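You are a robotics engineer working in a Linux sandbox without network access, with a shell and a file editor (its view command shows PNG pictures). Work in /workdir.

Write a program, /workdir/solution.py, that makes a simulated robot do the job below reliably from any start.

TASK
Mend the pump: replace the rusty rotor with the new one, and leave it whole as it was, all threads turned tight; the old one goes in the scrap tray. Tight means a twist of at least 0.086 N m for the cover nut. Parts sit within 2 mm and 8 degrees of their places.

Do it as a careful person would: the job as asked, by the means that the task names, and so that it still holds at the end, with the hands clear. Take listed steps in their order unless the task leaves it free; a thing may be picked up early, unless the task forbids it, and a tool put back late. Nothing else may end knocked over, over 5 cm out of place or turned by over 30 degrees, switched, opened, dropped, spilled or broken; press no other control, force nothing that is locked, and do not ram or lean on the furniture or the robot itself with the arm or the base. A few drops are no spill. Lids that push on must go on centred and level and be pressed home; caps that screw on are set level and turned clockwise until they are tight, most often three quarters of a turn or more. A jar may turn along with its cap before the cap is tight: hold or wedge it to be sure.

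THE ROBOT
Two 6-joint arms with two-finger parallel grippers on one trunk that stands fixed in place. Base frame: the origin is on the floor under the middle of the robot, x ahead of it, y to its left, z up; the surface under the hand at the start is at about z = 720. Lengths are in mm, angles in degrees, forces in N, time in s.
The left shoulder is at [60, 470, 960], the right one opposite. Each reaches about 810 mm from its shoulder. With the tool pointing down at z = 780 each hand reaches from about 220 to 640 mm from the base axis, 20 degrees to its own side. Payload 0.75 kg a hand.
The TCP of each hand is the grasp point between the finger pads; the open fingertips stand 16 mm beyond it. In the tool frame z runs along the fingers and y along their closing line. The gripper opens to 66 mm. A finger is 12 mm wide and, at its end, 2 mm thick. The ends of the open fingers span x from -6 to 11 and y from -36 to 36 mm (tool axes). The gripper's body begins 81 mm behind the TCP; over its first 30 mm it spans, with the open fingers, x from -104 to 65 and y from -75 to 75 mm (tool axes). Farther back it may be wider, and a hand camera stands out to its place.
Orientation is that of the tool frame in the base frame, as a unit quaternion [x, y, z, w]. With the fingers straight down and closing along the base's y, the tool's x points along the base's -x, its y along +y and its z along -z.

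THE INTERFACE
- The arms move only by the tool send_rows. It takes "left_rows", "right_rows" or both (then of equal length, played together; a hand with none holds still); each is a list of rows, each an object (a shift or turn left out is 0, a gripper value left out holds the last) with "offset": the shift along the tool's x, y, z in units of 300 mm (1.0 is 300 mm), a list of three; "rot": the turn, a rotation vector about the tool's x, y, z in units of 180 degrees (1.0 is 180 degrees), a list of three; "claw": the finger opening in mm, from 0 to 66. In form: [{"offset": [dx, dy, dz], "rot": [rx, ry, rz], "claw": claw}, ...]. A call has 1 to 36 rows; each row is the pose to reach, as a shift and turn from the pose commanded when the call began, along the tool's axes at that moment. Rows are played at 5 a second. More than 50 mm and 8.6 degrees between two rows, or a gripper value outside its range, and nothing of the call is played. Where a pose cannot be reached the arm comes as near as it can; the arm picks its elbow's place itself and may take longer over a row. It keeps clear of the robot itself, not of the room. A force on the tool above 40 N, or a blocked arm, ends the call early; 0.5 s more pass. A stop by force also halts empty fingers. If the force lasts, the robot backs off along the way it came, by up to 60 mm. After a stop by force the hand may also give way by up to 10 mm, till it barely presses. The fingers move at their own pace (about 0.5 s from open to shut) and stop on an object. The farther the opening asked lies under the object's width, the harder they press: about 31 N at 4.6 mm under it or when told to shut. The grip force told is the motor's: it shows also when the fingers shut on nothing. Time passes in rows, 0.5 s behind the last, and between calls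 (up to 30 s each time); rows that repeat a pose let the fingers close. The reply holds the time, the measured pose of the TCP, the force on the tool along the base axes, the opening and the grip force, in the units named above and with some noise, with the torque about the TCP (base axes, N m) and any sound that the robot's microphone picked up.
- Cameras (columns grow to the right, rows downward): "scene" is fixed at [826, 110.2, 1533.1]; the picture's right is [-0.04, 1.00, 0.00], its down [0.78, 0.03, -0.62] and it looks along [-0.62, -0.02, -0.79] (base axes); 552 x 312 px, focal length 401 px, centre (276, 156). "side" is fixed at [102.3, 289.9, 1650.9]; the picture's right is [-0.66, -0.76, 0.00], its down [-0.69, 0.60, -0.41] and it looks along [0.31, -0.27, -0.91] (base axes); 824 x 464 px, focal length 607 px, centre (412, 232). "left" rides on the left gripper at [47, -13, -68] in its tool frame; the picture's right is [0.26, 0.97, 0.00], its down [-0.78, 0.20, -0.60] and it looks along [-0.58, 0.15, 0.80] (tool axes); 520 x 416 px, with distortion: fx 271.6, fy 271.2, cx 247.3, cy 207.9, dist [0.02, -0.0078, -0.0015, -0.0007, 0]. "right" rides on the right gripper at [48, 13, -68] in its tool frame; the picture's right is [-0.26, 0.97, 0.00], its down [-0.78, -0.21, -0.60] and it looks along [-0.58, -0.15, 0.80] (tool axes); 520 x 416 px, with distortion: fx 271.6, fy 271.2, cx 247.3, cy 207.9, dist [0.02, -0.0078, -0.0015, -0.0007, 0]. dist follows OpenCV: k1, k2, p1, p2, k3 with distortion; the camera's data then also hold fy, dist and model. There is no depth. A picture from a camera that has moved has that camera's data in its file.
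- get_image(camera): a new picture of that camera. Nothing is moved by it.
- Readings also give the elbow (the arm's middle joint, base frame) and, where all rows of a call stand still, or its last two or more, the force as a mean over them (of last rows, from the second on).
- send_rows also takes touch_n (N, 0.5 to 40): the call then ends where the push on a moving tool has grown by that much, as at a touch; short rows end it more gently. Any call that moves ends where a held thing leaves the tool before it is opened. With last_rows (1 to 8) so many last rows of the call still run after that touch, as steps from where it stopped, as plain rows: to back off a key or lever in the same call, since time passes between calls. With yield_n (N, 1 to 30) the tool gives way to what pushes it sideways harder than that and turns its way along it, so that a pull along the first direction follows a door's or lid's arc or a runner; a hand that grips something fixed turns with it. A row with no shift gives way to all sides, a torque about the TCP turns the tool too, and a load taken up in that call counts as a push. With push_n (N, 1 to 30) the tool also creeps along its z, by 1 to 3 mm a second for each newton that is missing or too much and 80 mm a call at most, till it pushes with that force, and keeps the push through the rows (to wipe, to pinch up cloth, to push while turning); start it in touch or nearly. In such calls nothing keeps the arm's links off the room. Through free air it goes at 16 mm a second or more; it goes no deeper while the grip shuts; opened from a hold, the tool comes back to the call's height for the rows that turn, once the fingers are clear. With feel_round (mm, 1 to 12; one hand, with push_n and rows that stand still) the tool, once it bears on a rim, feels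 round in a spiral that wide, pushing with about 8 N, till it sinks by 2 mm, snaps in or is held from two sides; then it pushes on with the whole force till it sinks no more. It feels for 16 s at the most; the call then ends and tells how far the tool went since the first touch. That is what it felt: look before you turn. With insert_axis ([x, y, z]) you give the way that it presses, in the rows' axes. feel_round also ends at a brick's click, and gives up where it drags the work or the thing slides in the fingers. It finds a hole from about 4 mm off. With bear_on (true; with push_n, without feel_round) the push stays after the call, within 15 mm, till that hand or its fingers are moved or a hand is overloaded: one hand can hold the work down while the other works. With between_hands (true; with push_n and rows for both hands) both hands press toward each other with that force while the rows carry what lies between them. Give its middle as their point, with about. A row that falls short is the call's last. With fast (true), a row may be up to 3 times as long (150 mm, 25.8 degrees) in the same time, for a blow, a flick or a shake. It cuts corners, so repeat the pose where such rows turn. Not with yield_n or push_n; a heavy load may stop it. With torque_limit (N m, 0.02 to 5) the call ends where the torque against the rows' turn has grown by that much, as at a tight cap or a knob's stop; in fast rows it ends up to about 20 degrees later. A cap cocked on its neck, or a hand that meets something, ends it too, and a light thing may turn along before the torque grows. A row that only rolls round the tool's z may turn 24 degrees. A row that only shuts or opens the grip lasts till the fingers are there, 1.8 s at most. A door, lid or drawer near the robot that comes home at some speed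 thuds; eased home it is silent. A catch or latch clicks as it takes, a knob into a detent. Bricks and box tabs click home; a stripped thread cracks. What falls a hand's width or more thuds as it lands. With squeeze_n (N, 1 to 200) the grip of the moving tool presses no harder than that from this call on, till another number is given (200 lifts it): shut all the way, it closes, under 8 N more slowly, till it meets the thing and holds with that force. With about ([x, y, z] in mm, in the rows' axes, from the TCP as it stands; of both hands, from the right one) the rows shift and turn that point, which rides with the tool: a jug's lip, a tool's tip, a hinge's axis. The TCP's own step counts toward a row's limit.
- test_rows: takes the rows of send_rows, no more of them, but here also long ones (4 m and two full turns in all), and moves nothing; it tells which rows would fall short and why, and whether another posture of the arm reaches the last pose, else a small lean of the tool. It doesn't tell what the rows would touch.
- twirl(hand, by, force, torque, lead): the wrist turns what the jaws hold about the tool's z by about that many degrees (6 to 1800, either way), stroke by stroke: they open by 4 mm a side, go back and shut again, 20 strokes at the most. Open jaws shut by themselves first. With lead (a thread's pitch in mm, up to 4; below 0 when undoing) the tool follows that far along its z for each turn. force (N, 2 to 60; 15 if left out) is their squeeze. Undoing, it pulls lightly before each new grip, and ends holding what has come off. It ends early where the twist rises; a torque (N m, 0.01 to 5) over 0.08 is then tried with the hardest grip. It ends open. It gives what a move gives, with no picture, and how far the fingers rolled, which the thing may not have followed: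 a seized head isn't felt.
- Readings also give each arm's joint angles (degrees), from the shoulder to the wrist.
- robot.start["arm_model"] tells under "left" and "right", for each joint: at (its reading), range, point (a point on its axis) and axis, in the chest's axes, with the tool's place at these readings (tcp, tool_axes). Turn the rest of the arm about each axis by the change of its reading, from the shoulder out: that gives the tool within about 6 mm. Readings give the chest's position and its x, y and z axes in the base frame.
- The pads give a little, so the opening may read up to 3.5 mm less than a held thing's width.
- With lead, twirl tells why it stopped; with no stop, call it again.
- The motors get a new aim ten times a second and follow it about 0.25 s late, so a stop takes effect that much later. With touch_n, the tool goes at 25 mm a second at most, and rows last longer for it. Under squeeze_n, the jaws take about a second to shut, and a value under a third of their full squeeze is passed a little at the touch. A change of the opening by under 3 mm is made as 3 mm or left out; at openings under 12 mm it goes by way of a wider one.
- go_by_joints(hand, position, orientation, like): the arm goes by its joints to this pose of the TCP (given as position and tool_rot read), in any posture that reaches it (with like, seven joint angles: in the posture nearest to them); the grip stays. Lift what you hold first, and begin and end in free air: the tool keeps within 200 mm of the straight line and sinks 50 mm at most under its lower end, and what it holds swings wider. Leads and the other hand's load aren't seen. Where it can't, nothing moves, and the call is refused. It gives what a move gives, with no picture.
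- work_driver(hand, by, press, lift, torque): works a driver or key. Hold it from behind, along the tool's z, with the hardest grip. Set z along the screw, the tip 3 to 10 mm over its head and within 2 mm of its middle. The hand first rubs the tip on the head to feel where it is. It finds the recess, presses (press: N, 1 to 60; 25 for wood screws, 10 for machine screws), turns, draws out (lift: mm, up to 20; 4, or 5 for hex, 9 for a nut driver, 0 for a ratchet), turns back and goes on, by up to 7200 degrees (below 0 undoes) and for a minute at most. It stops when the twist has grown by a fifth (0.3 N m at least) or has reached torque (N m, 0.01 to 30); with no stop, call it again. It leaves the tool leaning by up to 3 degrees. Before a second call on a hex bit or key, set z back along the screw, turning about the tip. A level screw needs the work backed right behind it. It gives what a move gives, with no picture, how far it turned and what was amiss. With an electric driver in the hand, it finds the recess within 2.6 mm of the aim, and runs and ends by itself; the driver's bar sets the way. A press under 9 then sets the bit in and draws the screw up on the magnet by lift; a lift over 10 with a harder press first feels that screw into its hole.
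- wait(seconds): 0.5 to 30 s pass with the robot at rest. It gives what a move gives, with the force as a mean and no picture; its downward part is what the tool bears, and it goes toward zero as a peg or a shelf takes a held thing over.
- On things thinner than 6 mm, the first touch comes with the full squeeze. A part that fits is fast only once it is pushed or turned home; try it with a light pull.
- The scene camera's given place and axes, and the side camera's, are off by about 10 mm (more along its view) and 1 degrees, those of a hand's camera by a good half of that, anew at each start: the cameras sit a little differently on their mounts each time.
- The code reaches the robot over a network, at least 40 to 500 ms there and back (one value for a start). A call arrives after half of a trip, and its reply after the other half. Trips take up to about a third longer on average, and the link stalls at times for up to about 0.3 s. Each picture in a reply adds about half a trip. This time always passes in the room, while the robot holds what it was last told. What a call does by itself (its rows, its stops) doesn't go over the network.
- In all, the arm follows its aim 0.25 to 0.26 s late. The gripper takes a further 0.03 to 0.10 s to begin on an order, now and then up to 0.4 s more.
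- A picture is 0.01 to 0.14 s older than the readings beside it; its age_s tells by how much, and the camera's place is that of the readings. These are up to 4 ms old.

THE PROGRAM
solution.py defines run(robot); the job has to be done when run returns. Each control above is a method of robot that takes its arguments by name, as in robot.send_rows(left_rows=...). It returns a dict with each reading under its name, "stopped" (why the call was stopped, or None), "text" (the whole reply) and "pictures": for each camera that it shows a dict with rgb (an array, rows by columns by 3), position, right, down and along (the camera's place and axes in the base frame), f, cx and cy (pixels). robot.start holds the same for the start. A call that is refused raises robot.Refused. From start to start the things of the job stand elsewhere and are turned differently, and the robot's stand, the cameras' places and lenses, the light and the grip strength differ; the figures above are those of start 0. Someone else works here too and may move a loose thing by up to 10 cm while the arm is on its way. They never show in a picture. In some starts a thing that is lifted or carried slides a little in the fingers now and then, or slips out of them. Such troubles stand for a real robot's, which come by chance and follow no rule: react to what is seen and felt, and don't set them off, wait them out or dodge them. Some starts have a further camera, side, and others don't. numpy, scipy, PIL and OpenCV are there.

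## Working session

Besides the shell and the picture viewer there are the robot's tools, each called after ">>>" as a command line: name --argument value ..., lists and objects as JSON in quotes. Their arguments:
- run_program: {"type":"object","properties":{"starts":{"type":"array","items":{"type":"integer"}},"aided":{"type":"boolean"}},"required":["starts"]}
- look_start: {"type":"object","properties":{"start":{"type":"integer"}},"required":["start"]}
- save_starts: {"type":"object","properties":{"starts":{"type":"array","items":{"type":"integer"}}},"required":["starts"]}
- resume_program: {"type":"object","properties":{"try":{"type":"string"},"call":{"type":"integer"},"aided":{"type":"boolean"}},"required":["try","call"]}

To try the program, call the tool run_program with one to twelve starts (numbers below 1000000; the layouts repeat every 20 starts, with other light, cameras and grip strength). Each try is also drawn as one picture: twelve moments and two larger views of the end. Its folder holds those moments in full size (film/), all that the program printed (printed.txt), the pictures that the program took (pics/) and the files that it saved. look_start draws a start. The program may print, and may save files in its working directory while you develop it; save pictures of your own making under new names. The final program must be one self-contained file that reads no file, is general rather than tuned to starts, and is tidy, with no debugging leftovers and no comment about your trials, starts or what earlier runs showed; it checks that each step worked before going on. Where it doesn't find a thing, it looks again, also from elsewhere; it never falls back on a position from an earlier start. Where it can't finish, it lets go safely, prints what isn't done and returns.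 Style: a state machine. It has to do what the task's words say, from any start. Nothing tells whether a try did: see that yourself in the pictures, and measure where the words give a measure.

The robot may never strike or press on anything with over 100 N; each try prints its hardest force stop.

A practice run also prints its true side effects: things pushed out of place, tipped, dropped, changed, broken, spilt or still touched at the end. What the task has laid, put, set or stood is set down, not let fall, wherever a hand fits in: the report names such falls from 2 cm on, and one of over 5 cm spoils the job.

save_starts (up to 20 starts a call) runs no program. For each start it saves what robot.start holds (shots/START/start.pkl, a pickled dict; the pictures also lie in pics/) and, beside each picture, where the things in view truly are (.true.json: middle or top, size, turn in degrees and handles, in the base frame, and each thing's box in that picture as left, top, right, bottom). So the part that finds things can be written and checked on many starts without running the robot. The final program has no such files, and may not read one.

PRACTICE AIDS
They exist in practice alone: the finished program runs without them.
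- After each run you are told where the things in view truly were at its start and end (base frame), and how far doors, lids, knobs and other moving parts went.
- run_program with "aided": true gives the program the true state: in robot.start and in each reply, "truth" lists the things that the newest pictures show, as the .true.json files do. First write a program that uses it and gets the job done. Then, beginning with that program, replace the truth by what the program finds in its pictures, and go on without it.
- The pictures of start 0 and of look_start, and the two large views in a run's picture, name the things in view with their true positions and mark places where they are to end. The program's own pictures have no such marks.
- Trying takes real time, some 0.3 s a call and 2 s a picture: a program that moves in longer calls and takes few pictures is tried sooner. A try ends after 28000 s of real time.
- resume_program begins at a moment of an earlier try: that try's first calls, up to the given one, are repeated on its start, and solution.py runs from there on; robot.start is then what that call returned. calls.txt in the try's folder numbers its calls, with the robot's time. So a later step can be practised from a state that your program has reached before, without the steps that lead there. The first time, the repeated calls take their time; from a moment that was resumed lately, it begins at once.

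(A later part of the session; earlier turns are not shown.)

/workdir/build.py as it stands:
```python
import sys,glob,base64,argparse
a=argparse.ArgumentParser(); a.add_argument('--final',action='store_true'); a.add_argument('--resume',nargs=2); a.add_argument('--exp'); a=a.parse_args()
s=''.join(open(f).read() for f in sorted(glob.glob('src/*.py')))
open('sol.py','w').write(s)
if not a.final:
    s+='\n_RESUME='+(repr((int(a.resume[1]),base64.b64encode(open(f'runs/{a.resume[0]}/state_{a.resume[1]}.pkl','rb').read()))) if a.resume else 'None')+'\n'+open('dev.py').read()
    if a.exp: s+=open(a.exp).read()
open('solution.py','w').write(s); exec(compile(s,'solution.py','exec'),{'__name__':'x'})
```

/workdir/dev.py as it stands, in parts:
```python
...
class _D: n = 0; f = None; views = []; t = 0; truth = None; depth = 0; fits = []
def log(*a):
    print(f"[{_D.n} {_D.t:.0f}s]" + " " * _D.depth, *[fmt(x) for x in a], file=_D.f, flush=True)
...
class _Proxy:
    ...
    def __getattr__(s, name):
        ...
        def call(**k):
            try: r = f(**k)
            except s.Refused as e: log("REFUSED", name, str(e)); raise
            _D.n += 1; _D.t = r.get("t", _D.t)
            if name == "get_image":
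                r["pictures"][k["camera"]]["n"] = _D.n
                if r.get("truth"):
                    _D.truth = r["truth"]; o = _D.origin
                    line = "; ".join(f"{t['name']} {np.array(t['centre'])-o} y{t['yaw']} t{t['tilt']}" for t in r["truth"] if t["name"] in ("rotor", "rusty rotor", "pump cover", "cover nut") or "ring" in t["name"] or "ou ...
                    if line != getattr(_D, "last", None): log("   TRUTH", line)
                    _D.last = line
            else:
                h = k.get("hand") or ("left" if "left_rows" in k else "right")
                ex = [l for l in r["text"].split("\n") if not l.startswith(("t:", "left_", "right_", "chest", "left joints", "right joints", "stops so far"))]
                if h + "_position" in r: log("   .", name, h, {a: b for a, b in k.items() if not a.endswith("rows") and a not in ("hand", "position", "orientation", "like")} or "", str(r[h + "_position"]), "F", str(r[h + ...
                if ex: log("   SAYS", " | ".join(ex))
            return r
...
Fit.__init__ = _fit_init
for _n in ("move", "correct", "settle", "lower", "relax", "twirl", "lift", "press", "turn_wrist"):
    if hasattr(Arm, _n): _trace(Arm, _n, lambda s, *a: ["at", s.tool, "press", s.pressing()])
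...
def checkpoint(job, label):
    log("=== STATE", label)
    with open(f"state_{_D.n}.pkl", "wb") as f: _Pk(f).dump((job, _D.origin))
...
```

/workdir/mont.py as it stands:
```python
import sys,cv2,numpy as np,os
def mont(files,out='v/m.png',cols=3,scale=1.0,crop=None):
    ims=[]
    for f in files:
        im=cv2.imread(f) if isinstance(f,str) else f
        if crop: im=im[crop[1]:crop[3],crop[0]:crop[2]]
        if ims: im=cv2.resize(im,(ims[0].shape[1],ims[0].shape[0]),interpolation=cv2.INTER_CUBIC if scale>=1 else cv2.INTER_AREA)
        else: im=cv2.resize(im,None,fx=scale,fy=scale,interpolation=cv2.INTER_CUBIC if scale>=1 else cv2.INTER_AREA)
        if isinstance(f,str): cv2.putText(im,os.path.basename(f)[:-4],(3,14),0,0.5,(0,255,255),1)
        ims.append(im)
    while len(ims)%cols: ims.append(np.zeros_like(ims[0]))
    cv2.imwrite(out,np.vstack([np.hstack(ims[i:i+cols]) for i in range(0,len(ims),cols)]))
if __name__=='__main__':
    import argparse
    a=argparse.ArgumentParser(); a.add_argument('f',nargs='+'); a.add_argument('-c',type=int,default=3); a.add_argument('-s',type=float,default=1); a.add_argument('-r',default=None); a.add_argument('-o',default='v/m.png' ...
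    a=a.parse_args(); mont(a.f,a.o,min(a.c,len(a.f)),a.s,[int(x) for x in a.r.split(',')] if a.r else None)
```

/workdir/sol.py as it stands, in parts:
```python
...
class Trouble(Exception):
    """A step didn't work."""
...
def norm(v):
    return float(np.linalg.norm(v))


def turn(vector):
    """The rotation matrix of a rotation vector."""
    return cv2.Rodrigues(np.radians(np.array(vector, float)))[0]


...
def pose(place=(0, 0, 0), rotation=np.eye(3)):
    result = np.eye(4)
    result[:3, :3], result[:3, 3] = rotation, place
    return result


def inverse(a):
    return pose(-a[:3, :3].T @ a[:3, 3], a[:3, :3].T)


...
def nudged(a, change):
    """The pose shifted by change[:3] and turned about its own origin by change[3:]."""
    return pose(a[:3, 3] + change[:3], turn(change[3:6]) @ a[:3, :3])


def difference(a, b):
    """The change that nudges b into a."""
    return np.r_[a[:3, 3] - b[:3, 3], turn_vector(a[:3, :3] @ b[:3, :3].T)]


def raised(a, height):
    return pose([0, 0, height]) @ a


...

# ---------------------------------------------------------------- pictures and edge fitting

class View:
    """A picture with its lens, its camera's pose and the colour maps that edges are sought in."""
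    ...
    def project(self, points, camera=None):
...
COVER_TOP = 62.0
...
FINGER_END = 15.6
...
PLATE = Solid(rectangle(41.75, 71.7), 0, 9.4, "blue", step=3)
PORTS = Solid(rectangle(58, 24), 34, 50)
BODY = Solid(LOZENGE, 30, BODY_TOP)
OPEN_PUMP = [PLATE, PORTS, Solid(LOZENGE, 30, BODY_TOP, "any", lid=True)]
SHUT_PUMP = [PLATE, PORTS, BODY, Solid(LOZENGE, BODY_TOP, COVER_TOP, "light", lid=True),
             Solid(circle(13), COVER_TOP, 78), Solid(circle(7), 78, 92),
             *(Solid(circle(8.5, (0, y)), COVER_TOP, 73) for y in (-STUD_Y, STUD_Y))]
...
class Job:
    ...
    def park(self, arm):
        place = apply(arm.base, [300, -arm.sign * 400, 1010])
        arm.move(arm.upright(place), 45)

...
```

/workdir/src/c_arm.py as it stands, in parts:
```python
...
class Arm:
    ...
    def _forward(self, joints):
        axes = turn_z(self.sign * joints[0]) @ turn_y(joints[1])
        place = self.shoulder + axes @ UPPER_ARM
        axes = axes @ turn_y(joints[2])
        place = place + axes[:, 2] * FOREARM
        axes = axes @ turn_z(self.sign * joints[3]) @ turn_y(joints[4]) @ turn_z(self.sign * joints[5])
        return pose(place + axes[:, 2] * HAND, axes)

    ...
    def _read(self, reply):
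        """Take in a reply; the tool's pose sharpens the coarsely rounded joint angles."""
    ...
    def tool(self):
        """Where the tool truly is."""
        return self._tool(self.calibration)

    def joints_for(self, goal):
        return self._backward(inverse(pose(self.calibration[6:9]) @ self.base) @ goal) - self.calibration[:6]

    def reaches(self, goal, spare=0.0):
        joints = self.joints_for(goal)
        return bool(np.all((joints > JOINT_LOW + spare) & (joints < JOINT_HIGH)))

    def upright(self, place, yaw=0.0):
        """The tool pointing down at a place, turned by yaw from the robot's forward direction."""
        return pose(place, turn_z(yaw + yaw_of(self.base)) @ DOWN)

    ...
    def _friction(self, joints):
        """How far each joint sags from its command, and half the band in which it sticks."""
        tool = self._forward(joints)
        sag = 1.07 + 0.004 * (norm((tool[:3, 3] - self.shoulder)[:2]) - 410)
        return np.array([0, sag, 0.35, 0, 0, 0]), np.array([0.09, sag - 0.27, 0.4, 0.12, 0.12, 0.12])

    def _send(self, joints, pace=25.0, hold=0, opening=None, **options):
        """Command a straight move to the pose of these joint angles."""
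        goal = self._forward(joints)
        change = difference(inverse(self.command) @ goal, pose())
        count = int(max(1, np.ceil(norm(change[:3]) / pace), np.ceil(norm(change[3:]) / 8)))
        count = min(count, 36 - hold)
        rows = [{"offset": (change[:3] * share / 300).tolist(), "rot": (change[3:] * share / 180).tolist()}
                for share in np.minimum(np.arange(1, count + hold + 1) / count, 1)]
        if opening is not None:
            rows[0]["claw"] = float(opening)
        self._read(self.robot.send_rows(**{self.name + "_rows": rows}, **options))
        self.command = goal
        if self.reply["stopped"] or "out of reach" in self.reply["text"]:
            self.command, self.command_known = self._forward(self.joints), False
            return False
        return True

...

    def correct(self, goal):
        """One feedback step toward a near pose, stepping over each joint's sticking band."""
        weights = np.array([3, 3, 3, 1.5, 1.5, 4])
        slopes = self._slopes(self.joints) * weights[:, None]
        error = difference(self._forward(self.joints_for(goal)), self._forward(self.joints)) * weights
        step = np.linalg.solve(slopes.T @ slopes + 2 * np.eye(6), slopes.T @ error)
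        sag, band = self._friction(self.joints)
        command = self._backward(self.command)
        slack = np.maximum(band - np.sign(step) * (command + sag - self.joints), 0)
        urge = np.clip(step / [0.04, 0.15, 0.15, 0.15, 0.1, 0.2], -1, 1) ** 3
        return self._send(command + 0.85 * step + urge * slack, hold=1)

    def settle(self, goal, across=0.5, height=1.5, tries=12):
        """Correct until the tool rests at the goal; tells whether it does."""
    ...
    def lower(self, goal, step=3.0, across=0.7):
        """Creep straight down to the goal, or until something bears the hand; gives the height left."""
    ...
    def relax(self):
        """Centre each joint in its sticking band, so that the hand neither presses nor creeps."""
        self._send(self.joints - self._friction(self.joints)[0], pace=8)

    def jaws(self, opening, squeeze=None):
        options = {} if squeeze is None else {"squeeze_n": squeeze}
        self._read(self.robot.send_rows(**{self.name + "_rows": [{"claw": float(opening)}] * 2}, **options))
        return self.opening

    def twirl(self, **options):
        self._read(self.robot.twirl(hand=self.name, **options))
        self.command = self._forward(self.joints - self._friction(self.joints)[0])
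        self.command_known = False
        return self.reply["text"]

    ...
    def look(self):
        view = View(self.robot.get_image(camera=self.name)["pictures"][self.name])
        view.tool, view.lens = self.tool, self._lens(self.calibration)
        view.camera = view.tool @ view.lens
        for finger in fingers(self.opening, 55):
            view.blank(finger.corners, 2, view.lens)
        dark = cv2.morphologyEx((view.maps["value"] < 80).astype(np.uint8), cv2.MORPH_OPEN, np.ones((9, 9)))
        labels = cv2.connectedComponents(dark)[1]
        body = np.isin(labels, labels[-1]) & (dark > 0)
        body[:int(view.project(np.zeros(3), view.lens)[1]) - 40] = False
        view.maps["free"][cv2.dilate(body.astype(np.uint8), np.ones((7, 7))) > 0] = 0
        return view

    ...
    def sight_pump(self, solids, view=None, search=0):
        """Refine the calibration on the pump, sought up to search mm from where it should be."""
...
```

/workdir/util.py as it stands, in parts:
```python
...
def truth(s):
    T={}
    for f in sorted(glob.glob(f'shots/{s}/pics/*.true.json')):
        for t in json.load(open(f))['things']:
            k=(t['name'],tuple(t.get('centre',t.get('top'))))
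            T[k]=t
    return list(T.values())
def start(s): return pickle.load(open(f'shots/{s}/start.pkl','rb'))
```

```bash
cd /workdir
python3 - <<'E'
s=open('src/c_arm.py').read()
a=s.index('    def _send(');b=s.index('    def correct(')
s=s[:a]+'''    def _play(self, change, count, hold=0, opening=None, **options):
        """Shift and turn the command in its own axes over count rows; tells whether they all ran."""
        count = int(np.clip(np.ceil(count), 1, 36 - hold))
        rows = [{"offset": (change[:3] * share / 300).tolist(), "rot": (change[3:] * share / 180).tolist()}
                for share in np.minimum(np.arange(1, count + hold + 1) / count, 1)]
        if opening is not None:
            rows[0]["claw"] = float(opening)
        self._read(self.robot.send_rows(**{self.name + "_rows": rows}, **options))
        self.command = self.command @ nudged(pose(), change)
        if self.reply["stopped"] or "out of reach" in self.reply["text"]:
            self.command, self.command_known = self._forward(self.joints), False
            return False
        return True

    def _send(self, joints, pace=25.0, **options):
        """Command a straight move to the pose of these joint angles."""
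        change = difference(inverse(self.command) @ self._forward(joints), pose())
        return self._play(change, max(norm(change[:3]) / pace, norm(change[3:]) / 8), **options)

    def _aim(self, goal):
        """The joint command under which the arm comes to rest at the goal."""
        joints = self.joints_for(goal)
        sag, band = self._friction(joints)
        return joints - sag + band * np.clip((joints - self.joints) / 0.3, -1, 1)

    def roll(self, angle, pace=20.0, **options):
        """Turn the wrist alone, counter-clockwise as seen from behind the hand."""
        return self._play(np.array([0, 0, 0, 0, 0, -angle]), abs(angle) / pace, hold=1, **options)

    def anchor(self):
        """In free air, replace a command that a stop has left unknown by a known one."""
        if not self.command_known:
            joints = self._aim(self.tool)
            self.command = self._forward(joints)
            self._read(self.robot.go_by_joints(
                hand=self.name, position=self.command[:3, 3].tolist(), like=np.insert(joints, 2, 0).tolist(),
                orientation=Rotation.from_matrix(self.command[:3, :3]).as_quat().tolist()))
            self.command_known = not self.reply["stopped"]

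    def move(self, goal, pace=25.0, opening=None):
        """Go straight to a pose through free air, to within a few millimetres."""
        if not self.reaches(goal):
            raise Trouble(f"the {self.name} hand can't reach that far")
        twist = self.sign * (self.joints[5] - self.joints_for(goal)[5])
        ready = abs(twist) < 100 or self.roll(twist - 40 * np.sign(twist))
        if not (ready and self._send(self._aim(goal), pace, hold=1, opening=opening)):
            raise Trouble(f"the {self.name} hand was stopped on its way")

'''+s[b:]
a=s.index('    def twirl(');b=s.index('    # Sight')
s=s[:a]+s[b:]
s=s.replace("        view.camera = view.tool @ view.lens\n        for finger","        view.camera, view.opening = view.tool @ view.lens, self.opening\n        for finger")
open('src/c_arm.py','w').write(s)
d=open('dev.py').read()
d=d.replace('"twirl", "lift"','"roll", "lift"')
open('dev.py','w').write(d)
E
cat > exp3.py <<'E'
def unscrew(job, A, y):
    z = COVER_TOP + 3.0 + FINGER_END
    G = lambda yaw, dz=0: A.upright([0, y, z + dz], yaw) @ pose([-0.7, 0, 0])
    yaw = min((w for w in range(30, 390, 60)), key=lambda w: -A.sign * A.joints_for(G(w))[5] + 1000 * (not A.reaches(G(w))))
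    stroke = 300 if -A.sign * A.joints_for(G(yaw))[5] + 300 < 172 else 240
    A.move(G(yaw, 45), opening=24); A.move(G(yaw, 16)); A.sight_pump(SHUT_PUMP); A.settle(G(yaw, 12), 1.0, 2)
    for k in range(12):
        A.sight_pump(SHUT_PUMP)
        A.settle(G(yaw, k * stroke / 288), across=0.8, height=0.9); A.relax()
        A.jaws(0, 200)
        z0 = A.tool[2, 3]
        if k > 4: A._send(A._aim(raised(A.tool, 6)), pace=8)
        A.roll(stroke)
        if A.tool[2, 3] > z0 + 3.5: break
        if k > 4: A.relax()
        A.jaws(24); A.roll(-stroke)
    A.move(raised(A.tool, 20)); A.move(raised(A.tool, 25))
def down(A, place, yaw, opening):
    g = A.upright(place, yaw)
    A.move(raised(g, 110)); A.sight_pump(SHUT_PUMP if place[2] < 22 else [PLATE, PORTS, BODY]); A.move(raised(g, 12)); A.look(); A.lower(raised(g, -5), across=3); A.relax(); A.look(); A.jaws(opening); A.look()
    A.move(raised(g, 20)); A.look(); A.move(raised(g, 50)); A.look(); A.move(raised(g, 120)); A.look()
def experiment(job, robot):
    L, R = job.arms['left'], job.arms['right']
    L.move(raised(L.tool, 30))
    down(L, [-60, 130, 19.8], 0, 26)
    job.park(L)
    R.move(R.upright([-15, -50, 150])); R.sight_pump(SHUT_PUMP)
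    unscrew(job, R, -48)
    checkpoint(job, 'nut2')
    down(R, [-60, -130, 19.8], 0, 26)
    job.park(R)
    checkpoint(job, 'nuts off')
    g = L.upright([0, 0, COVER_TOP + 2 + FINGER_END], -90) @ pose([-2, 0, 0])
    L.move(raised(g, 70), opening=40); L.sight_pump(SHUT_PUMP); L.move(raised(g, 25)); L.sight_pump(SHUT_PUMP); L.settle(raised(g, 18), 1, 2)
    L.lower(g); L.sight_pump(SHUT_PUMP); L.settle(g); L.relax(); L.jaws(0, 200); L.sight_pump(SHUT_PUMP)
    checkpoint(job, 'cover gripped')
    for h in range(4, 52, 4):
        L.correct(raised(g, h))
        if h % 12 == 0: L.look()
    down(L, [-100, 30, 10 + FINGER_END], -90, 40)
    checkpoint(job, 'cover off')
    for p, yaw in (([0, 0, 125], 0), ([0, 0, 125], -90), ([0, 0, 125], -180), ([0, 0, 125], 90), ([35, 0, 125], 0), ([-15, 30, 170], 0)):
        L.move(L.upright(p, yaw), opening=66); L.sight_pump(OPEN_PUMP)
    checkpoint(job, 'seen')
E
python3 build.py --resume 009_start1 162 --exp exp3.py
cat > lg.sh <<'E'
#!/bin/bash
# lg.sh RUN [from] [to] [extra grep -v pattern]: compact log
awk -v a=${2:-0} -v b=${3:-99999} '{n=substr($1,2)+0} /^\[/{p=(n>=a&&n<=b)} p' runs/$1/log.txt | grep -v -E "${4:-XXXX}" | sed -E -e 's/ lean -?0.0 -?0.0//g' -e 's/  +/ /g' -e 's/\[ /[/g' -e 's/send_rows //' -e 's/-> (None|True) //' -e 's/ Job//' | cut -c1-${W:-200}
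E
chmod +x lg.sh
```

```text
(no output)
```

>>> resume_program --try "009_start1" --call 162 --aided true

```text
start 1: the program ran to its end; ended at 394 s after 170 calls; force stops 0; side effects: op cover is still touched; op cover does not stay where it was left; picture: runs/012_start1/film.png
truly, at the start (base frame, mm): rotor middle [383.0, -211.0, 751.0], turned 112.0 degrees; pump cover middle [320.0, 20.0, 786.0], turned -90.0 degrees; cover nut middle [320.0, 68.0, 788.0], turned -90.0 degrees; cover nut middle [320.0, -28.0, 788.0], turned -90.0 degrees; rusty rotor middle [320.0, 20.0, 781.0], turned -90.0 degrees; scrap top [360.0, 190.0, 724.0], turned -90.0 degrees; scrap tray middle [360.0, 190.0, 735.0], turned -90.0 degrees; rotor rest middle [426.0, -181.0, 731.0], turned -129.0 degrees; kitchen roll middle [570.0, 220.0, 835.0], turned 90.0 degrees; leaflet middle [584.0, -62.0, 853.0], turned -90.0 degrees; folded blue shorts middle [279.0, -462.0, 744.0], turned -89.0 degrees; folded blue shorts middle [283.0, -458.0, 728.0], turned -91.0 degrees
truly, at the end (base frame, mm): outer rotor ring middle [320.0, 23.0, 767.0], turned -90.0 degrees; rotor middle [383.0, -211.0, 751.0], turned 112.0 degrees; pump cover middle [220.0, 52.0, 779.0], turned -91.0 degrees; cover nut middle [262.0, 149.0, 725.0], turned 60.0 degrees; cover nut middle [259.0, -110.0, 725.0], turned -60.0 degrees; rusty rotor middle [320.0, 20.0, 781.0], turned -90.0 degrees; scrap top [360.0, 190.0, 724.0], turned -90.0 degrees; scrap tray middle [360.0, 190.0, 735.0], turned -90.0 degrees; folded blue shorts middle [279.0, -462.0, 744.0], turned -89.0 degrees; folded blue shorts middle [283.0, -458.0, 728.0], turned -91.0 degrees; rotor rest middle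 [426.0, -181.0, 731.0], turned -129.0 degrees; leaflet middle [584.0, -62.0, 853.0], turned -90.0 degrees; kitchen roll middle [570.0, 220.0, 835.0], turned 90.0 degrees
.py", line 764, in down
    A.move(raised(g, 110)); A.sight_pump(SHUT_PUMP if place[2] < 22 else [PLATE, PORTS, BODY]); A.move(raised(g, 12)); A.look(); A.lower(raised(g, -5), across=3); A.relax(); A.look(); A.jaws(opening); A.look()
                                                                                                ~~~~~~^^^^^^^^^^^^^^^
  File "solution.py", line 686, in g
    try: r = f(*a, **k)
             ~^^^^^^^^^
  File "solution.py", line 514, in move
    raise Trouble(f"the {self.name} hand was stopped on its way")
<run_path>.Trouble: the left hand was stopped on its way
```

```bash
cd /workdir && grep -E "STATE|CRASH|END|SAYS" runs/012_start1/log.txt; n=$(grep "STATE cover gripped" runs/012_start1/log.txt | sed -E 's/\[([0-9]+).*/\1/'); ./lg.sh 012_start1 $((n-2)) 9999 'sight_pump|\. send_rows left  '; python3 show.py 012_start1
```

```text
[269 332s] === STATE nut2
[296 360s] === STATE nuts off
[313 377s] === STATE cover gripped
[332 394s]     SAYS left hand out of reach, approached as far as the arm can: row 4 (row 4: the arm would meet the robot's body; short by 10.0 mm and 0.0 degrees)
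[332 394s] CRASH Traceback (most recent call last):
    down(L, [-100, 30, 10 + FINGER_END], -90, 40)
[332 394s] END real 287.33 cpu 3.18
[311 376s] relax left at <0.1 -2.4 78.0 yaw -90 lean 0.2 -0.2 v> press -15.92
[312 377s] . left {'squeeze_n': 200} [316.4, 13.8, 801.1] F [-1.3, 2.9, -0.5] T [-0.14, -0.11, 0.01] w 27.30 26.30
[313 377s] TRUTH rotor [63. -231. 31.] y112.0 t0; pump cover [0. 0. 67.] y-90.0 t0; cover nut [-58. 129. 5.] y60.0 t0; cover nut [-61. -130. 5.] y-60.0 t0; rusty rotor [0. 0. 61.] y-90.0 t0
[313 377s] fit [view313] 80 0.96 [0.33 -0.34 -0.13 -0.06 -0.01 0.02]
[313 377s] === STATE cover gripped
[314 379s] correct left <0.0 -2.0 83.6 yaw -90 v> at <0.0 -2.2 78.5 yaw -90 lean 0.2 -0.2 v> press -29.53
[315 380s] correct left <0.0 -2.0 87.6 yaw -90 v> at <0.0 -2.0 86.9 yaw -90 lean -0.1 0.1 v> press -28.79
[316 381s] correct left <0.0 -2.0 91.6 yaw -90 v> at <-0.1 -1.8 90.0 yaw -90 lean -0.1 0.1 v> press -29.62
[317 381s] TRUTH rotor [63. -231. 31.] y112.0 t0; pump cover [0. 1. 78.] y-90.0 t1; cover nut [-58. 129. 5.] y60.0 t0; cover nut [-61. -130. 5.] y-60.0 t0; rusty rotor [0. 0. 61.] y-90.0 t0
[318 382s] correct left <0.0 -2.0 95.6 yaw -90 v> at <-0.1 -1.4 93.5 yaw -90 lean -0.2 0.1 v> press -30.90
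[319 383s] correct left <0.0 -2.0 99.6 yaw -90 v> at <-0.7 -1.1 98.1 yaw -91 lean 0.0 0.1 v> press -32.63
[320 384s] correct left <0.0 -2.0 103.6 yaw -90 v> at <-0.1 -1.8 104.5 yaw -90 lean -0.2 0.4 v> press -33.24
[321 384s] TRUTH rotor [63. -231. 31.] y112.0 t0; pump cover [0. 0. 93.] y-90.0 t4; cover nut [-58. 129. 5.] y60.0 t0; cover nut [-61. -130. 5.] y-60.0 t0; rusty rotor [0. 0. 61.] y-90.0 t0
[322 385s] correct left <0.0 -2.0 107.6 yaw -90 v> at <0.0 -1.8 107.4 yaw -90 lean -0.1 0.3 v> press -32.92
[323 386s] correct left <0.0 -2.0 111.6 yaw -90 v> at <0.0 -1.9 111.4 yaw -90 lean -0.0 0.2 v> press -32.75
[324 387s] correct left <0.0 -2.0 115.6 yaw -90 v> at <-0.2 -2.5 117.1 yaw -90 lean -0.2 0.5 v> press -30.62
[325 387s] TRUTH rotor [63. -231. 31.] y112.0 t0; pump cover [0. 0. 105.] y-90.0 t4; cover nut [-58. 129. 5.] y60.0 t0; cover nut [-61. -130. 5.] y-60.0 t0; rusty rotor [0. 0. 61.] y-90.0 t0
[326 388s] correct left <0.0 -2.0 119.6 yaw -90 v> at <-0.1 -2.0 118.8 yaw -90 lean -0.2 0.5 v> press -31.24
[327 390s] correct left <0.0 -2.0 123.6 yaw -90 v> at <-0.2 -2.2 122.4 yaw -90 lean -0.1 0.3 v> press -32.71
[328 390s] correct left <0.0 -2.0 127.6 yaw -90 v> at <0.0 -2.2 129.9 yaw -90 lean -0.3 0.6 v> press -29.95
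[329 390s] TRUTH rotor [63. -231. 31.] y112.0 t0; pump cover [-1. 0. 118.] y-90.0 t4; cover nut [-58. 129. 5.] y60.0 t0; cover nut [-61. -130. 5.] y-60.0 t0; rusty rotor [0. 0. 61.] y-90.0 t0
[330 392s] move left <-100.0 30.0 135.6 yaw -90 v> at <-98.9 30.8 131.3 yaw -90 lean 0.1 -0.6 v> press -21.55
[331 392s] TRUTH outer rotor ring [0. 3. 47.] y-90.0 t0; rotor [63. -231. 31.] y112.0 t0; pump cover [-99. 34. 119.] y-90.0 t3; cover nut [-58. 129. 5.] y60.0 t0; cover nut [-61. -130. 5.] y-60.0 t0; 
[331 392s] fit [view331] 35 0.61 [-0.19 0.46 -0.31 0.05 0.08 0.02]
[332 394s] SAYS left hand out of reach, approached as far as the arm can: row 4 (row 4: the arm would meet the robot's body; short by 10.0 mm and 0.0 degrees)
[332 394s] move left <-100.0 30.0 37.6 yaw -90 v> TROUBLE the left hand was stopped on its way
[332 394s] CRASH Traceback (most recent call last):
 File "solution.py", line 738, in run
 if "experiment" in globals(): experiment(job, proxy)
 ~~~~~~~~~~^^^^^^^^^^^^
 File "solution.py", line 784, in experiment
 down(L, [-100, 30, 10 + FINGER_END], -90, 40)
 ~~~~^^^^^^^^^^^^^^^^^^^^^^^^^^^^^^^^^^^^^^^^^
 File "solution.py", line 764, in down
 ~~~~~~^^^^^^^^^^^^^^^
 File "solution.py", line 686, in g
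 try: r = f(*a, **k)
 ~^^^^^^^^^
 File "solution.py", line 514, in move
 raise Trouble(f"the {self.name} hand was stopped on its way")
<run_path>.Trouble: the left hand was stopped on its way

[332 394s] END real 287.33 cpu 3.18
[165, 167, 185, 187, 189, 191, 193, 196, 199, 201, 210, 216, 227, 233, 242, 250, 259, 272, 274, 287, 289, 291, 293, 295, 298, 300, 309, 313, 317, 321, 325, 329, 331]
```

```bash
cd /workdir && python3 show.py 012_start1 185 189 193 309 329 331 -s 1 -c 3
```

```text
(no output)
```

View /workdir/v/m.png

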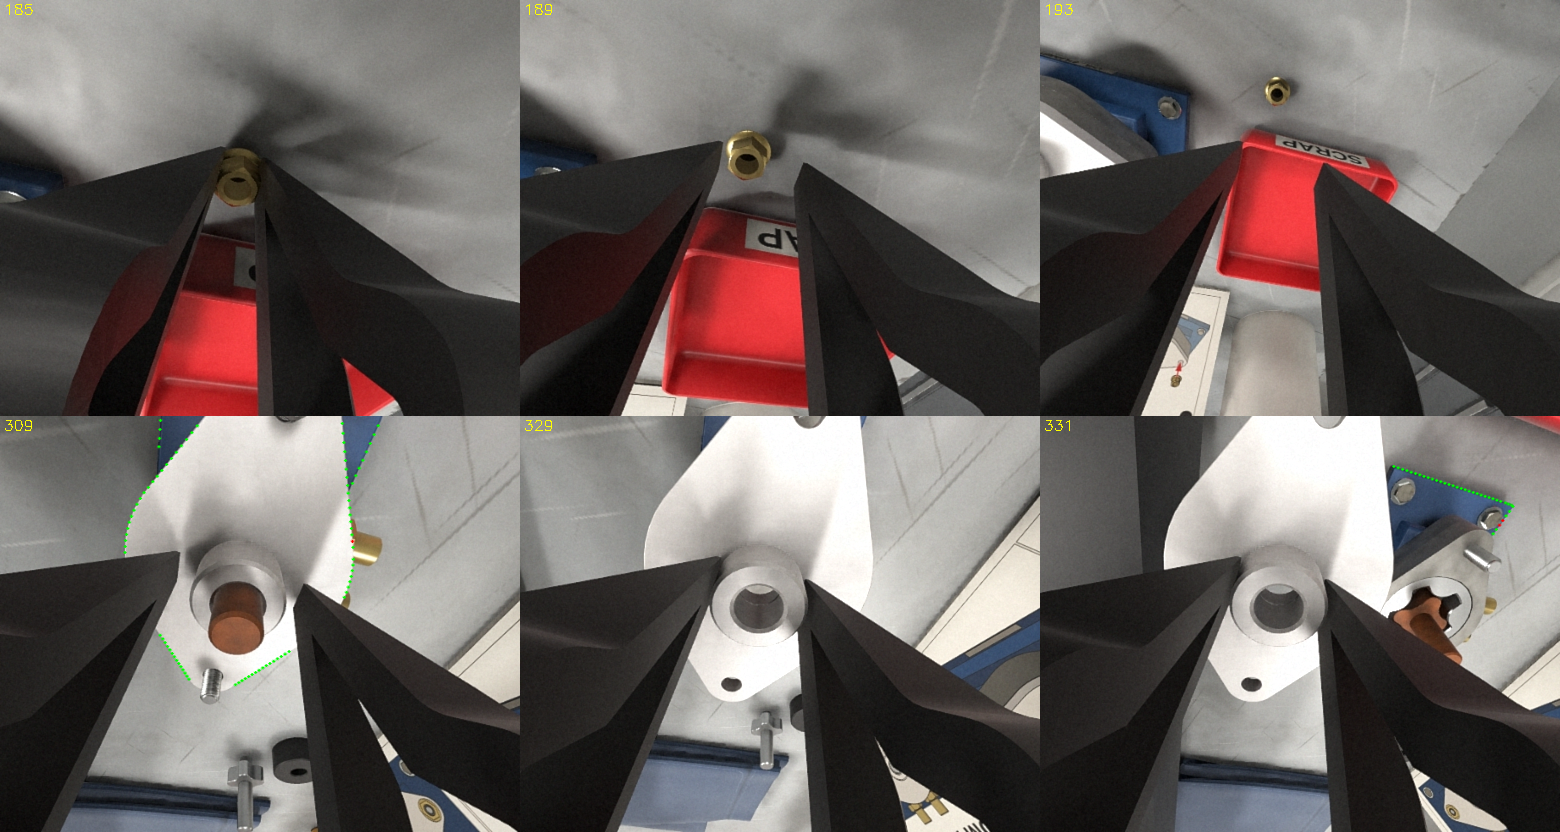

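View /workdir/runs/012_start1/film.png

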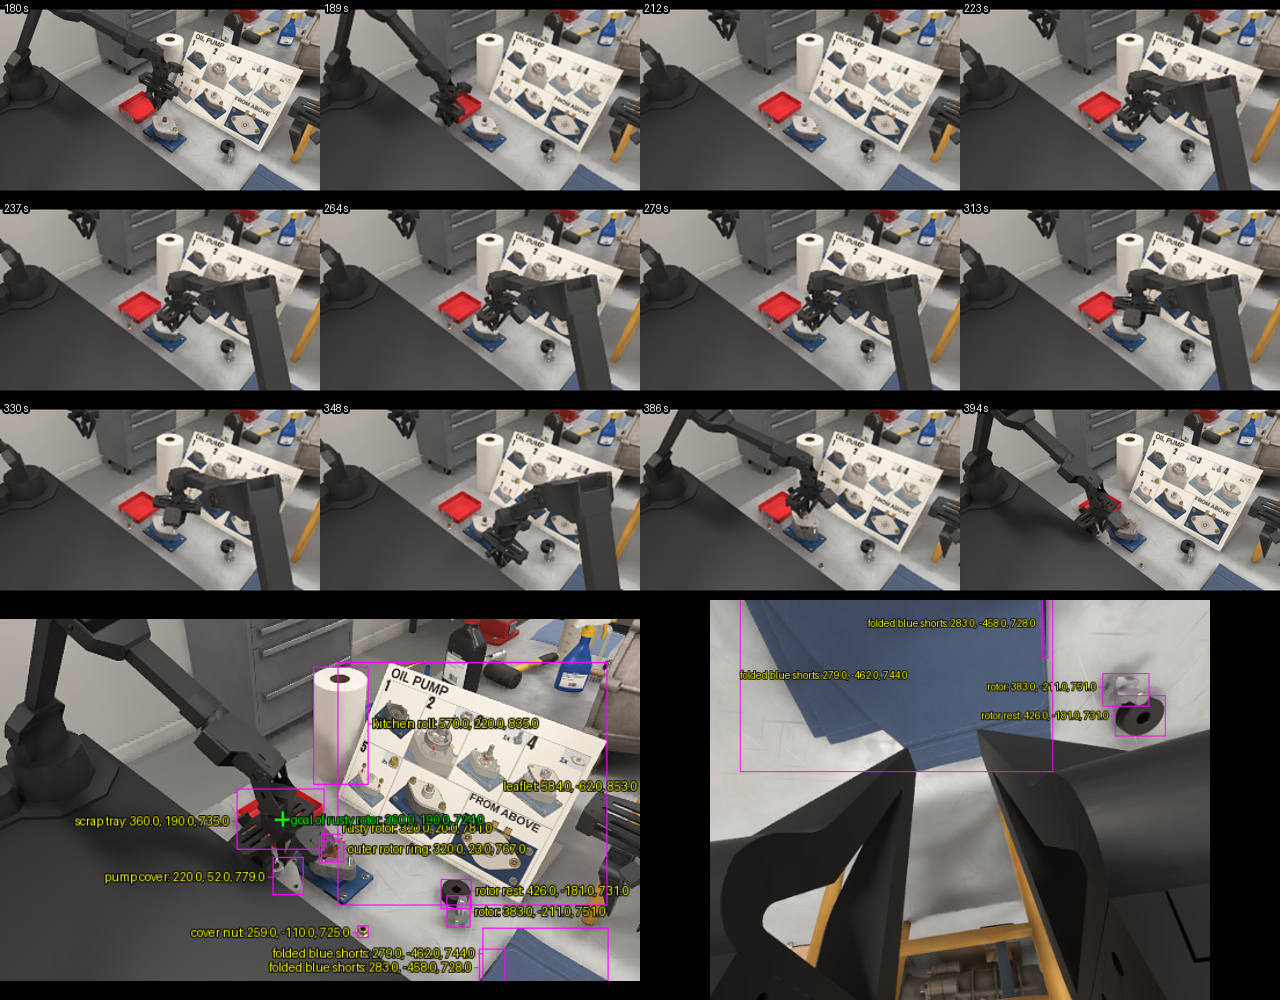

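```bash
cd /workdir
cat > t20.py <<'E'
from sol import *; from util import *; from mont import mont
ims=[]
for s in range(20):
    T={t['name']:t for t in truth(s)}; P=np.array(T['pump cover']['centre'])
    print(s,P[:2],*[f"{k[:10]} {(np.array(T[k]['centre'])-P)[:2].astype(int)} {T[k]['yaw']:.0f}" for k in('rotor','rotor rest','scrap tray','leaflet','kitchen roll') if k in T])
    if s in (0,1,4,7,8,12,13,19):
        p=start(s)['pictures']['scene']; v=View(p)
        X,Y=np.meshgrid(np.arange(680,150,-2.),np.arange(380,-380,-2.),indexing='ij')
        uv=v.project(np.dstack([X,Y,X*0+720])).astype(np.float32); im=cv2.remap(p['rgb'],uv,None,1)[:,:,::-1].copy()
        for x in (200,300,400,500): cv2.line(im,(0,(680-x)//2),(15,(680-x)//2),(0,255,255),1)
        cv2.putText(im,str(s),(3,14),0,0.5,(0,255,255),1); ims.append(im)
mont(ims,cols=4)
E
python3 t20.py
```

```text
0 [370.  70.] rotor [ 97 -88] -99 rotor rest [  70 -170] -90 scrap tray [ 40 170] -90 leaflet [264 -82] -90 kitchen ro [250 200] 90
1 [320.  20.] rotor [  63 -231] 112 rotor rest [ 106 -201] -129 scrap tray [ 40 170] -90 leaflet [264 -82] -90 kitchen ro [250 200] 90
2 [370.  20.] rotor [ -42 -233] 35 rotor rest [ -52 -192] -115 scrap tray [ 40 170] -90 leaflet [264 -82] -90 kitchen ro [250 200] 90
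3 [420.  20.] rotor [   5 -230] 125 rotor rest [  70 -170] -90 scrap tray [ 40 170] -90 leaflet [264 -82] -90 kitchen ro [250 200] 90
4 [320.  20.] rotor [  94 -154] 167 rotor rest [  73 -213] -74 scrap tray [  0 148] 177 leaflet [264 -82] -90 kitchen ro [250 200] 90
5 [320.  20.] rotor [ 128 -217] 102 rotor rest [  70 -170] -90 scrap tray [ 40 170] -90 leaflet [264 -82] -90 kitchen ro [250 200] 90
6 [420.  20.] rotor [ -59 -148] -91 rotor rest [ -15 -172] -78 scrap tray [ 40 170] -90 leaflet [264 -82] -90 kitchen ro [250 200] 90
7 [370. 120.] rotor [ 83 -17] -145 rotor rest [ 97 -59] -91 scrap tray [ 40 170] -90 leaflet [277 -83] -91 kitchen ro [250 200] 90
8 [370. 120.] rotor [  84 -116] -5 rotor rest [  70 -170] -90 scrap tray [ 40 170] -90 leaflet [264 -82] -90 kitchen ro [250 200] 90
9 [320.  20.] rotor [128 -53] 47 rotor rest [  70 -170] -90 scrap tray [ 40 170] -90 leaflet [264 -82] -90 kitchen ro [250 200] 90
10 [320.  70.] rotor [ 105 -111] 122 rotor rest [  70 -170] -90 scrap tray [ 40 170] -90 leaflet [264 -82] -90 kitchen ro [250 200] 90
11 [370. -30.] rotor [  52 -202] 103 rotor rest [   8 -203] -86 scrap tray [ 40 170] -90 leaflet [264 -82] -90 kitchen ro [250 200] 90
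12 [420. -30.] rotor [126 -61] 145 rotor rest [  70 -170] -90 scrap tray [ 40 170] -90 leaflet [264 -82] -90 kitchen ro [250 200] 90
13 [370.  20.] rotor [-71 -75] -77 rotor rest [  70 -170] -90 scrap tray [ 40 170] -90 leaflet [264 -82] -90 kitchen ro [250 200] 90
14 [370. -30.] rotor [  14 -220] -53 rotor rest [  70 -170] -90 scrap tray [ 40 170] -90 leaflet [264 -82] -90 kitchen ro [250 200] 90
15 [420. -30.] rotor [   7 -159] 12 rotor rest [  70 -170] -90 scrap tray [ 40 170] -90 leaflet [264 -82] -90 kitchen ro [250 200] 90
16 [320.  20.] rotor [ 116 -193] -74 rotor rest [  74 -193] -56 scrap tray [ 40 170] -90 leaflet [264 -82] -90 kitchen ro [250 200] 90
17 [370.  20.] rotor [ -36 -143] -34 rotor rest [  70 -170] -90 scrap tray [ 40 170] -90 leaflet [264 -82] -90 kitchen ro [250 200] 90
18 [370. -30.] rotor [  -7 -115] 38 rotor rest [  70 -170] -90 scrap tray [ 40 170] -90 leaflet [264 -82] -90 kitchen ro [250 200] 90
19 [420.  70.] rotor [  -3 -231] -148 rotor rest [  70 -170] -90 scrap tray [ 40 170] -90 kitchen ro [250 200] 90
```

View /workdir/v/m.png

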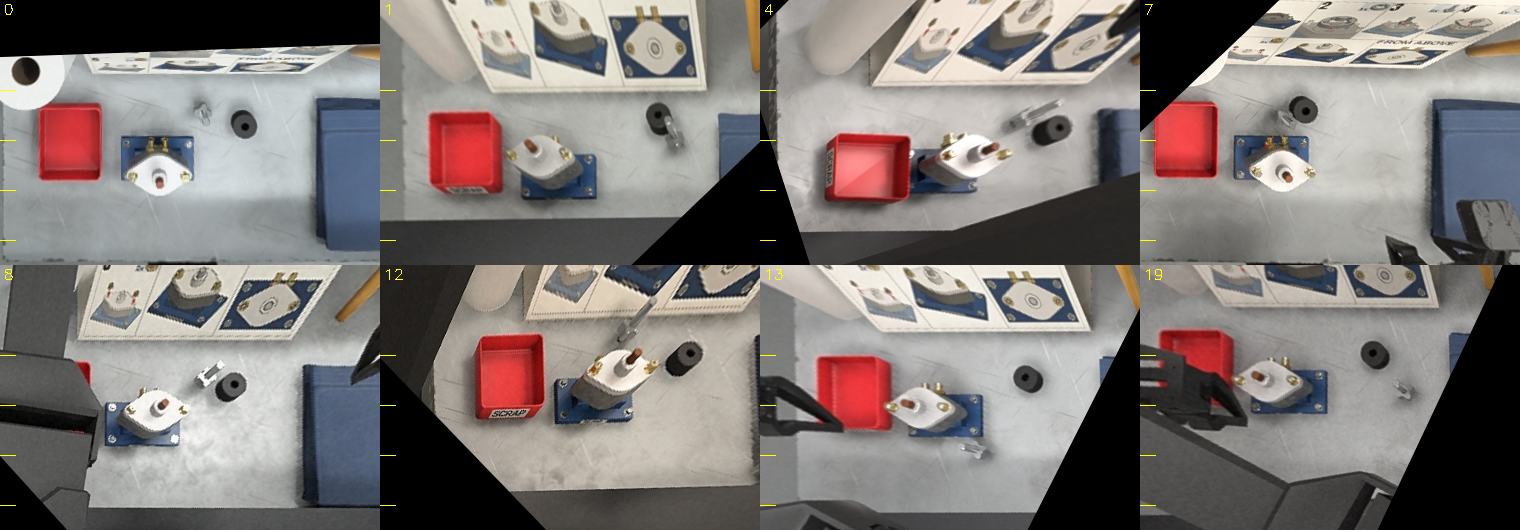

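```bash
cd /workdir
python3 - <<'E'
s=open('src/c_arm.py').read()
a=s.index('    def _play(');b=s.index('    def correct(')
s=s[:a]+'''    def _play(self, changes, opening=None, **options):
        """Shift and turn the command in its own axes, row by row; tells whether all rows ran."""
        rows = [{"offset": (row[:3] / 300).tolist(), "rot": (row[3:] / 180).tolist()} for row in changes]
        if opening is not None:
            rows[0]["claw"] = float(opening)
        self._read(self.robot.send_rows(**{self.name + "_rows": rows}, **options))
        self.command = self.command @ nudged(pose(), changes[-1])
        if self.reply["stopped"] or "out of reach" in self.reply["text"]:
            self.command, self.command_known = self._forward(self.joints), False
            return False
        return True

    def _send(self, path, **options):
        """Command the poses of these joint angles in turn."""
        back = inverse(self.command)
        return self._play([difference(back @ self._forward(joints), pose()) for joints in path], **options)

    def _aim(self, joints, course):
        """The command under which the arm, moving on this course, has these joint angles."""
        sag, band = self._friction(joints)
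        return joints - sag + band * np.clip(course / 0.15, -1, 1)

    def roll(self, angle, pace=20.0, **options):
        """Turn the wrist alone, counter-clockwise as seen from behind the hand."""
        angles = np.r_[np.linspace(0, angle, int(abs(angle) / pace) + 2)[1:], angle]
        return self._play(np.outer(angles, [0, 0, 0, 0, 0, -1]), **options)

    def anchor(self):
        """In free air, replace a command that a stop has left unknown by a known one."""
        if not self.command_known:
            joints = self._aim(self.joints, 0)
            self.command = self._forward(joints)
            self._read(self.robot.go_by_joints(
                hand=self.name, position=self.command[:3, 3].tolist(), like=np.insert(joints, 2, 0).tolist(),
                orientation=Rotation.from_matrix(self.command[:3, :3]).as_quat().tolist()))
            self.command_known = not self.reply["stopped"]

    def move(self, goal, pace=20.0, opening=None):
        """Go straight to a pose, to within a few millimetres, by pace mm a row."""
        if not self.reaches(goal):
            raise Trouble(f"the {self.name} hand can't reach that far")
        twist = self.sign * (self.joints[5] - self.joints_for(goal)[5])
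        going = abs(twist) < 100 or self.roll(twist - 40 * np.sign(twist))
        start = self.tool
        change = difference(goal, start)
        count = int(max(norm(change[:3]) / pace, norm(change[3:]) / 6)) + 1
        path = np.array([self.joints_for(nudged(start, change * share)) for share in np.linspace(0, 1, count + 1)])
        aims = [self._aim(joints, course * count) for joints, course in zip(path[1:], np.diff(path, axis=0))]
        for first in range(0, count, 35):
            piece = aims[first:first + 35]
            going = going and self._send(piece + piece[-1:], opening=opening)
        if not going:
            raise Trouble(f"the {self.name} hand was stopped on its way")

'''+s[b:]
s=s.replace("return self._send(command + 0.85 * step + urge * slack, hold=1)","return self._send([command + 0.85 * step + urge * slack] * 2)")
s=s.replace("self._send(self.joints - self._friction(self.joints)[0], pace=8)","self._send([self._aim(self.joints, 0)])")
open('src/c_arm.py','w').write(s)
d=open('dev.py').read()
d=d.replace('''                    if line != getattr(_D, "last", None): log("   TRUTH", line)
                    _D.last = line''','''                    new = [p for p in line.split("; ") if p not in getattr(_D, "last", "")]
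                    if new: log("   TRUTH", "; ".join(new))
                    _D.last = line''')
open('dev.py','w').write(d)
E
cat > exp3.py <<'E'
BARE = [PLATE, PORTS, BODY]
def T(name): 
    t = next(t for t in _D.truth if t['name'] == name); return np.array(t['centre']) - _D.origin, t['yaw']
def down(A, g, opening, high=110):
    A.move(raised(g, high)); A.look(); A.move(raised(g, 12)); A.look(); A.move(g, 2); A.lower(raised(g, -5), across=3); A.relax(); A.look(); A.jaws(opening); A.look()
    A.move(raised(g, 35), 4); A.look(); A.move(raised(g, 60)); A.look(); A.move(raised(g, high + 10)); A.look()
def experiment(job, robot):
    L, R = job.arms['left'], job.arms['right']
    g = L.tool
    for h in (12, 24, 36, 48): L.move(raised(g, h), 1.5); L.look()
    down(L, L.upright([113, 30, 8.5 + FINGER_END], -90), 40)
    checkpoint(job, 'cover off')
    for p, yaw in (([0, 0, 125], -90), ([0, 0, 125], -180), ([0, 0, 125], 90), ([35, 0, 125], 0), ([-15, 30, 170], 0), ([0, 0, 125], 0)):
        L.move(L.upright(p, yaw), opening=66); L.sight_pump(OPEN_PUMP)
    checkpoint(job, 'seen')
    g = L.upright([0, 0, 66 + FINGER_END], 0) @ pose([-2, 0, 0])
    L.move(raised(g, 32), 3, opening=30); L.sight_pump(OPEN_PUMP); L.move(g, 2); L.sight_pump(OPEN_PUMP); L.settle(g); L.relax(); L.jaws(0, 200); L.sight_pump(OPEN_PUMP)
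    checkpoint(job, 'old gripped')
    for h in (8, 16, 30, 50): L.move(raised(g, h), 1.5); L.look()
    down(L, L.upright([30, 160, 4 + 36 + FINGER_END], 0), 30, 80)
    checkpoint(job, 'scrapped')
    for p, yaw in (([0, 0, 115], -90), ([0, 0, 115], -180), ([0, 0, 115], 90), ([35, 0, 115], 0), ([-15, 30, 170], 0), ([0, 0, 115], 0)):
        L.move(L.upright(p, yaw), opening=66); L.sight_pump(OPEN_PUMP)
    job.park(L)
    c, yaw = T('rotor')
    for dz, w in ((190, 0), (130, 0), (100, 90), (100, 180), (100, -90), (100, 22)):
        R.move(R.upright([c[0], c[1], dz], w), opening=66); R.look()
    checkpoint(job, 'at new')
E
python3 build.py --resume 012_start1 313 --exp exp3.py
```

```text
(no output)
```

>>> resume_program --try "012_start1" --call 313 --aided true

```text
start 1: the program ran to its end; ended at 496 s after 93 calls; force stops 0; side effects: none; picture: runs/013_start1/film.png
truly, at the start (base frame, mm): rotor middle [383.0, -211.0, 751.0], turned 112.0 degrees; pump cover middle [320.0, 20.0, 786.0], turned -90.0 degrees; cover nut middle [320.0, 68.0, 788.0], turned -90.0 degrees; cover nut middle [320.0, -28.0, 788.0], turned -90.0 degrees; rusty rotor middle [320.0, 20.0, 781.0], turned -90.0 degrees; scrap top [360.0, 190.0, 724.0], turned -90.0 degrees; scrap tray middle [360.0, 190.0, 735.0], turned -90.0 degrees; rotor rest middle [426.0, -181.0, 731.0], turned -129.0 degrees; kitchen roll middle [570.0, 220.0, 835.0], turned 90.0 degrees; leaflet middle [584.0, -62.0, 853.0], turned -90.0 degrees; folded blue shorts middle [279.0, -462.0, 744.0], turned -89.0 degrees; folded blue shorts middle [283.0, -458.0, 728.0], turned -91.0 degrees
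truly, at the end (base frame, mm): outer rotor ring middle [320.0, 23.0, 767.0], turned -90.0 degrees; rotor middle [383.0, -211.0, 751.0], turned 112.0 degrees; pump cover middle [435.0, 51.0, 732.0], turned -90.0 degrees; cover nut middle [262.0, 149.0, 725.0], turned 60.0 degrees; cover nut middle [259.0, -110.0, 725.0], turned -60.0 degrees; rusty rotor middle [349.0, 179.0, 755.0], turned -90.0 degrees; scrap top [360.0, 190.0, 724.0], turned -90.0 degrees; scrap tray middle [360.0, 190.0, 735.0], turned -90.0 degrees; rotor rest middle [426.0, -181.0, 731.0], turned -129.0 degrees; folded blue shorts middle [279.0, -462.0, 744.0], turned -89.0 degrees; leaflet middle [584.0, -62.0, 853.0], turned -90.0 degrees; folded blue shorts middle [283.0, -458.0, 728.0], turned -91.0 degrees; kitchen roll middle [570.0, 220.0, 835.0], turned 90.0 degrees
^^^^^^^^^^^^^^^^^^^^^^^^^^^^^^^^^^^^^^^^^^^^^^^^^^^^^^^^^^^^^^^^^^^^^
  File "solution.py", line 473, in _play
    self._read(self.robot.send_rows(**{self.name + "_rows": rows}, **options))
               ~~~~~~~~~~~~~~~~~~~~^^^^^^^^^^^^^^^^^^^^^^^^^^^^^^^^^^^^^^^^^^
  File "solution.py", line 671, in call
    try: r = f(**k)
             ~^^^^^
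           ~~~~~~~~~~~~^^
Refused: row 1 steps farther than a row can; nothing moved
```

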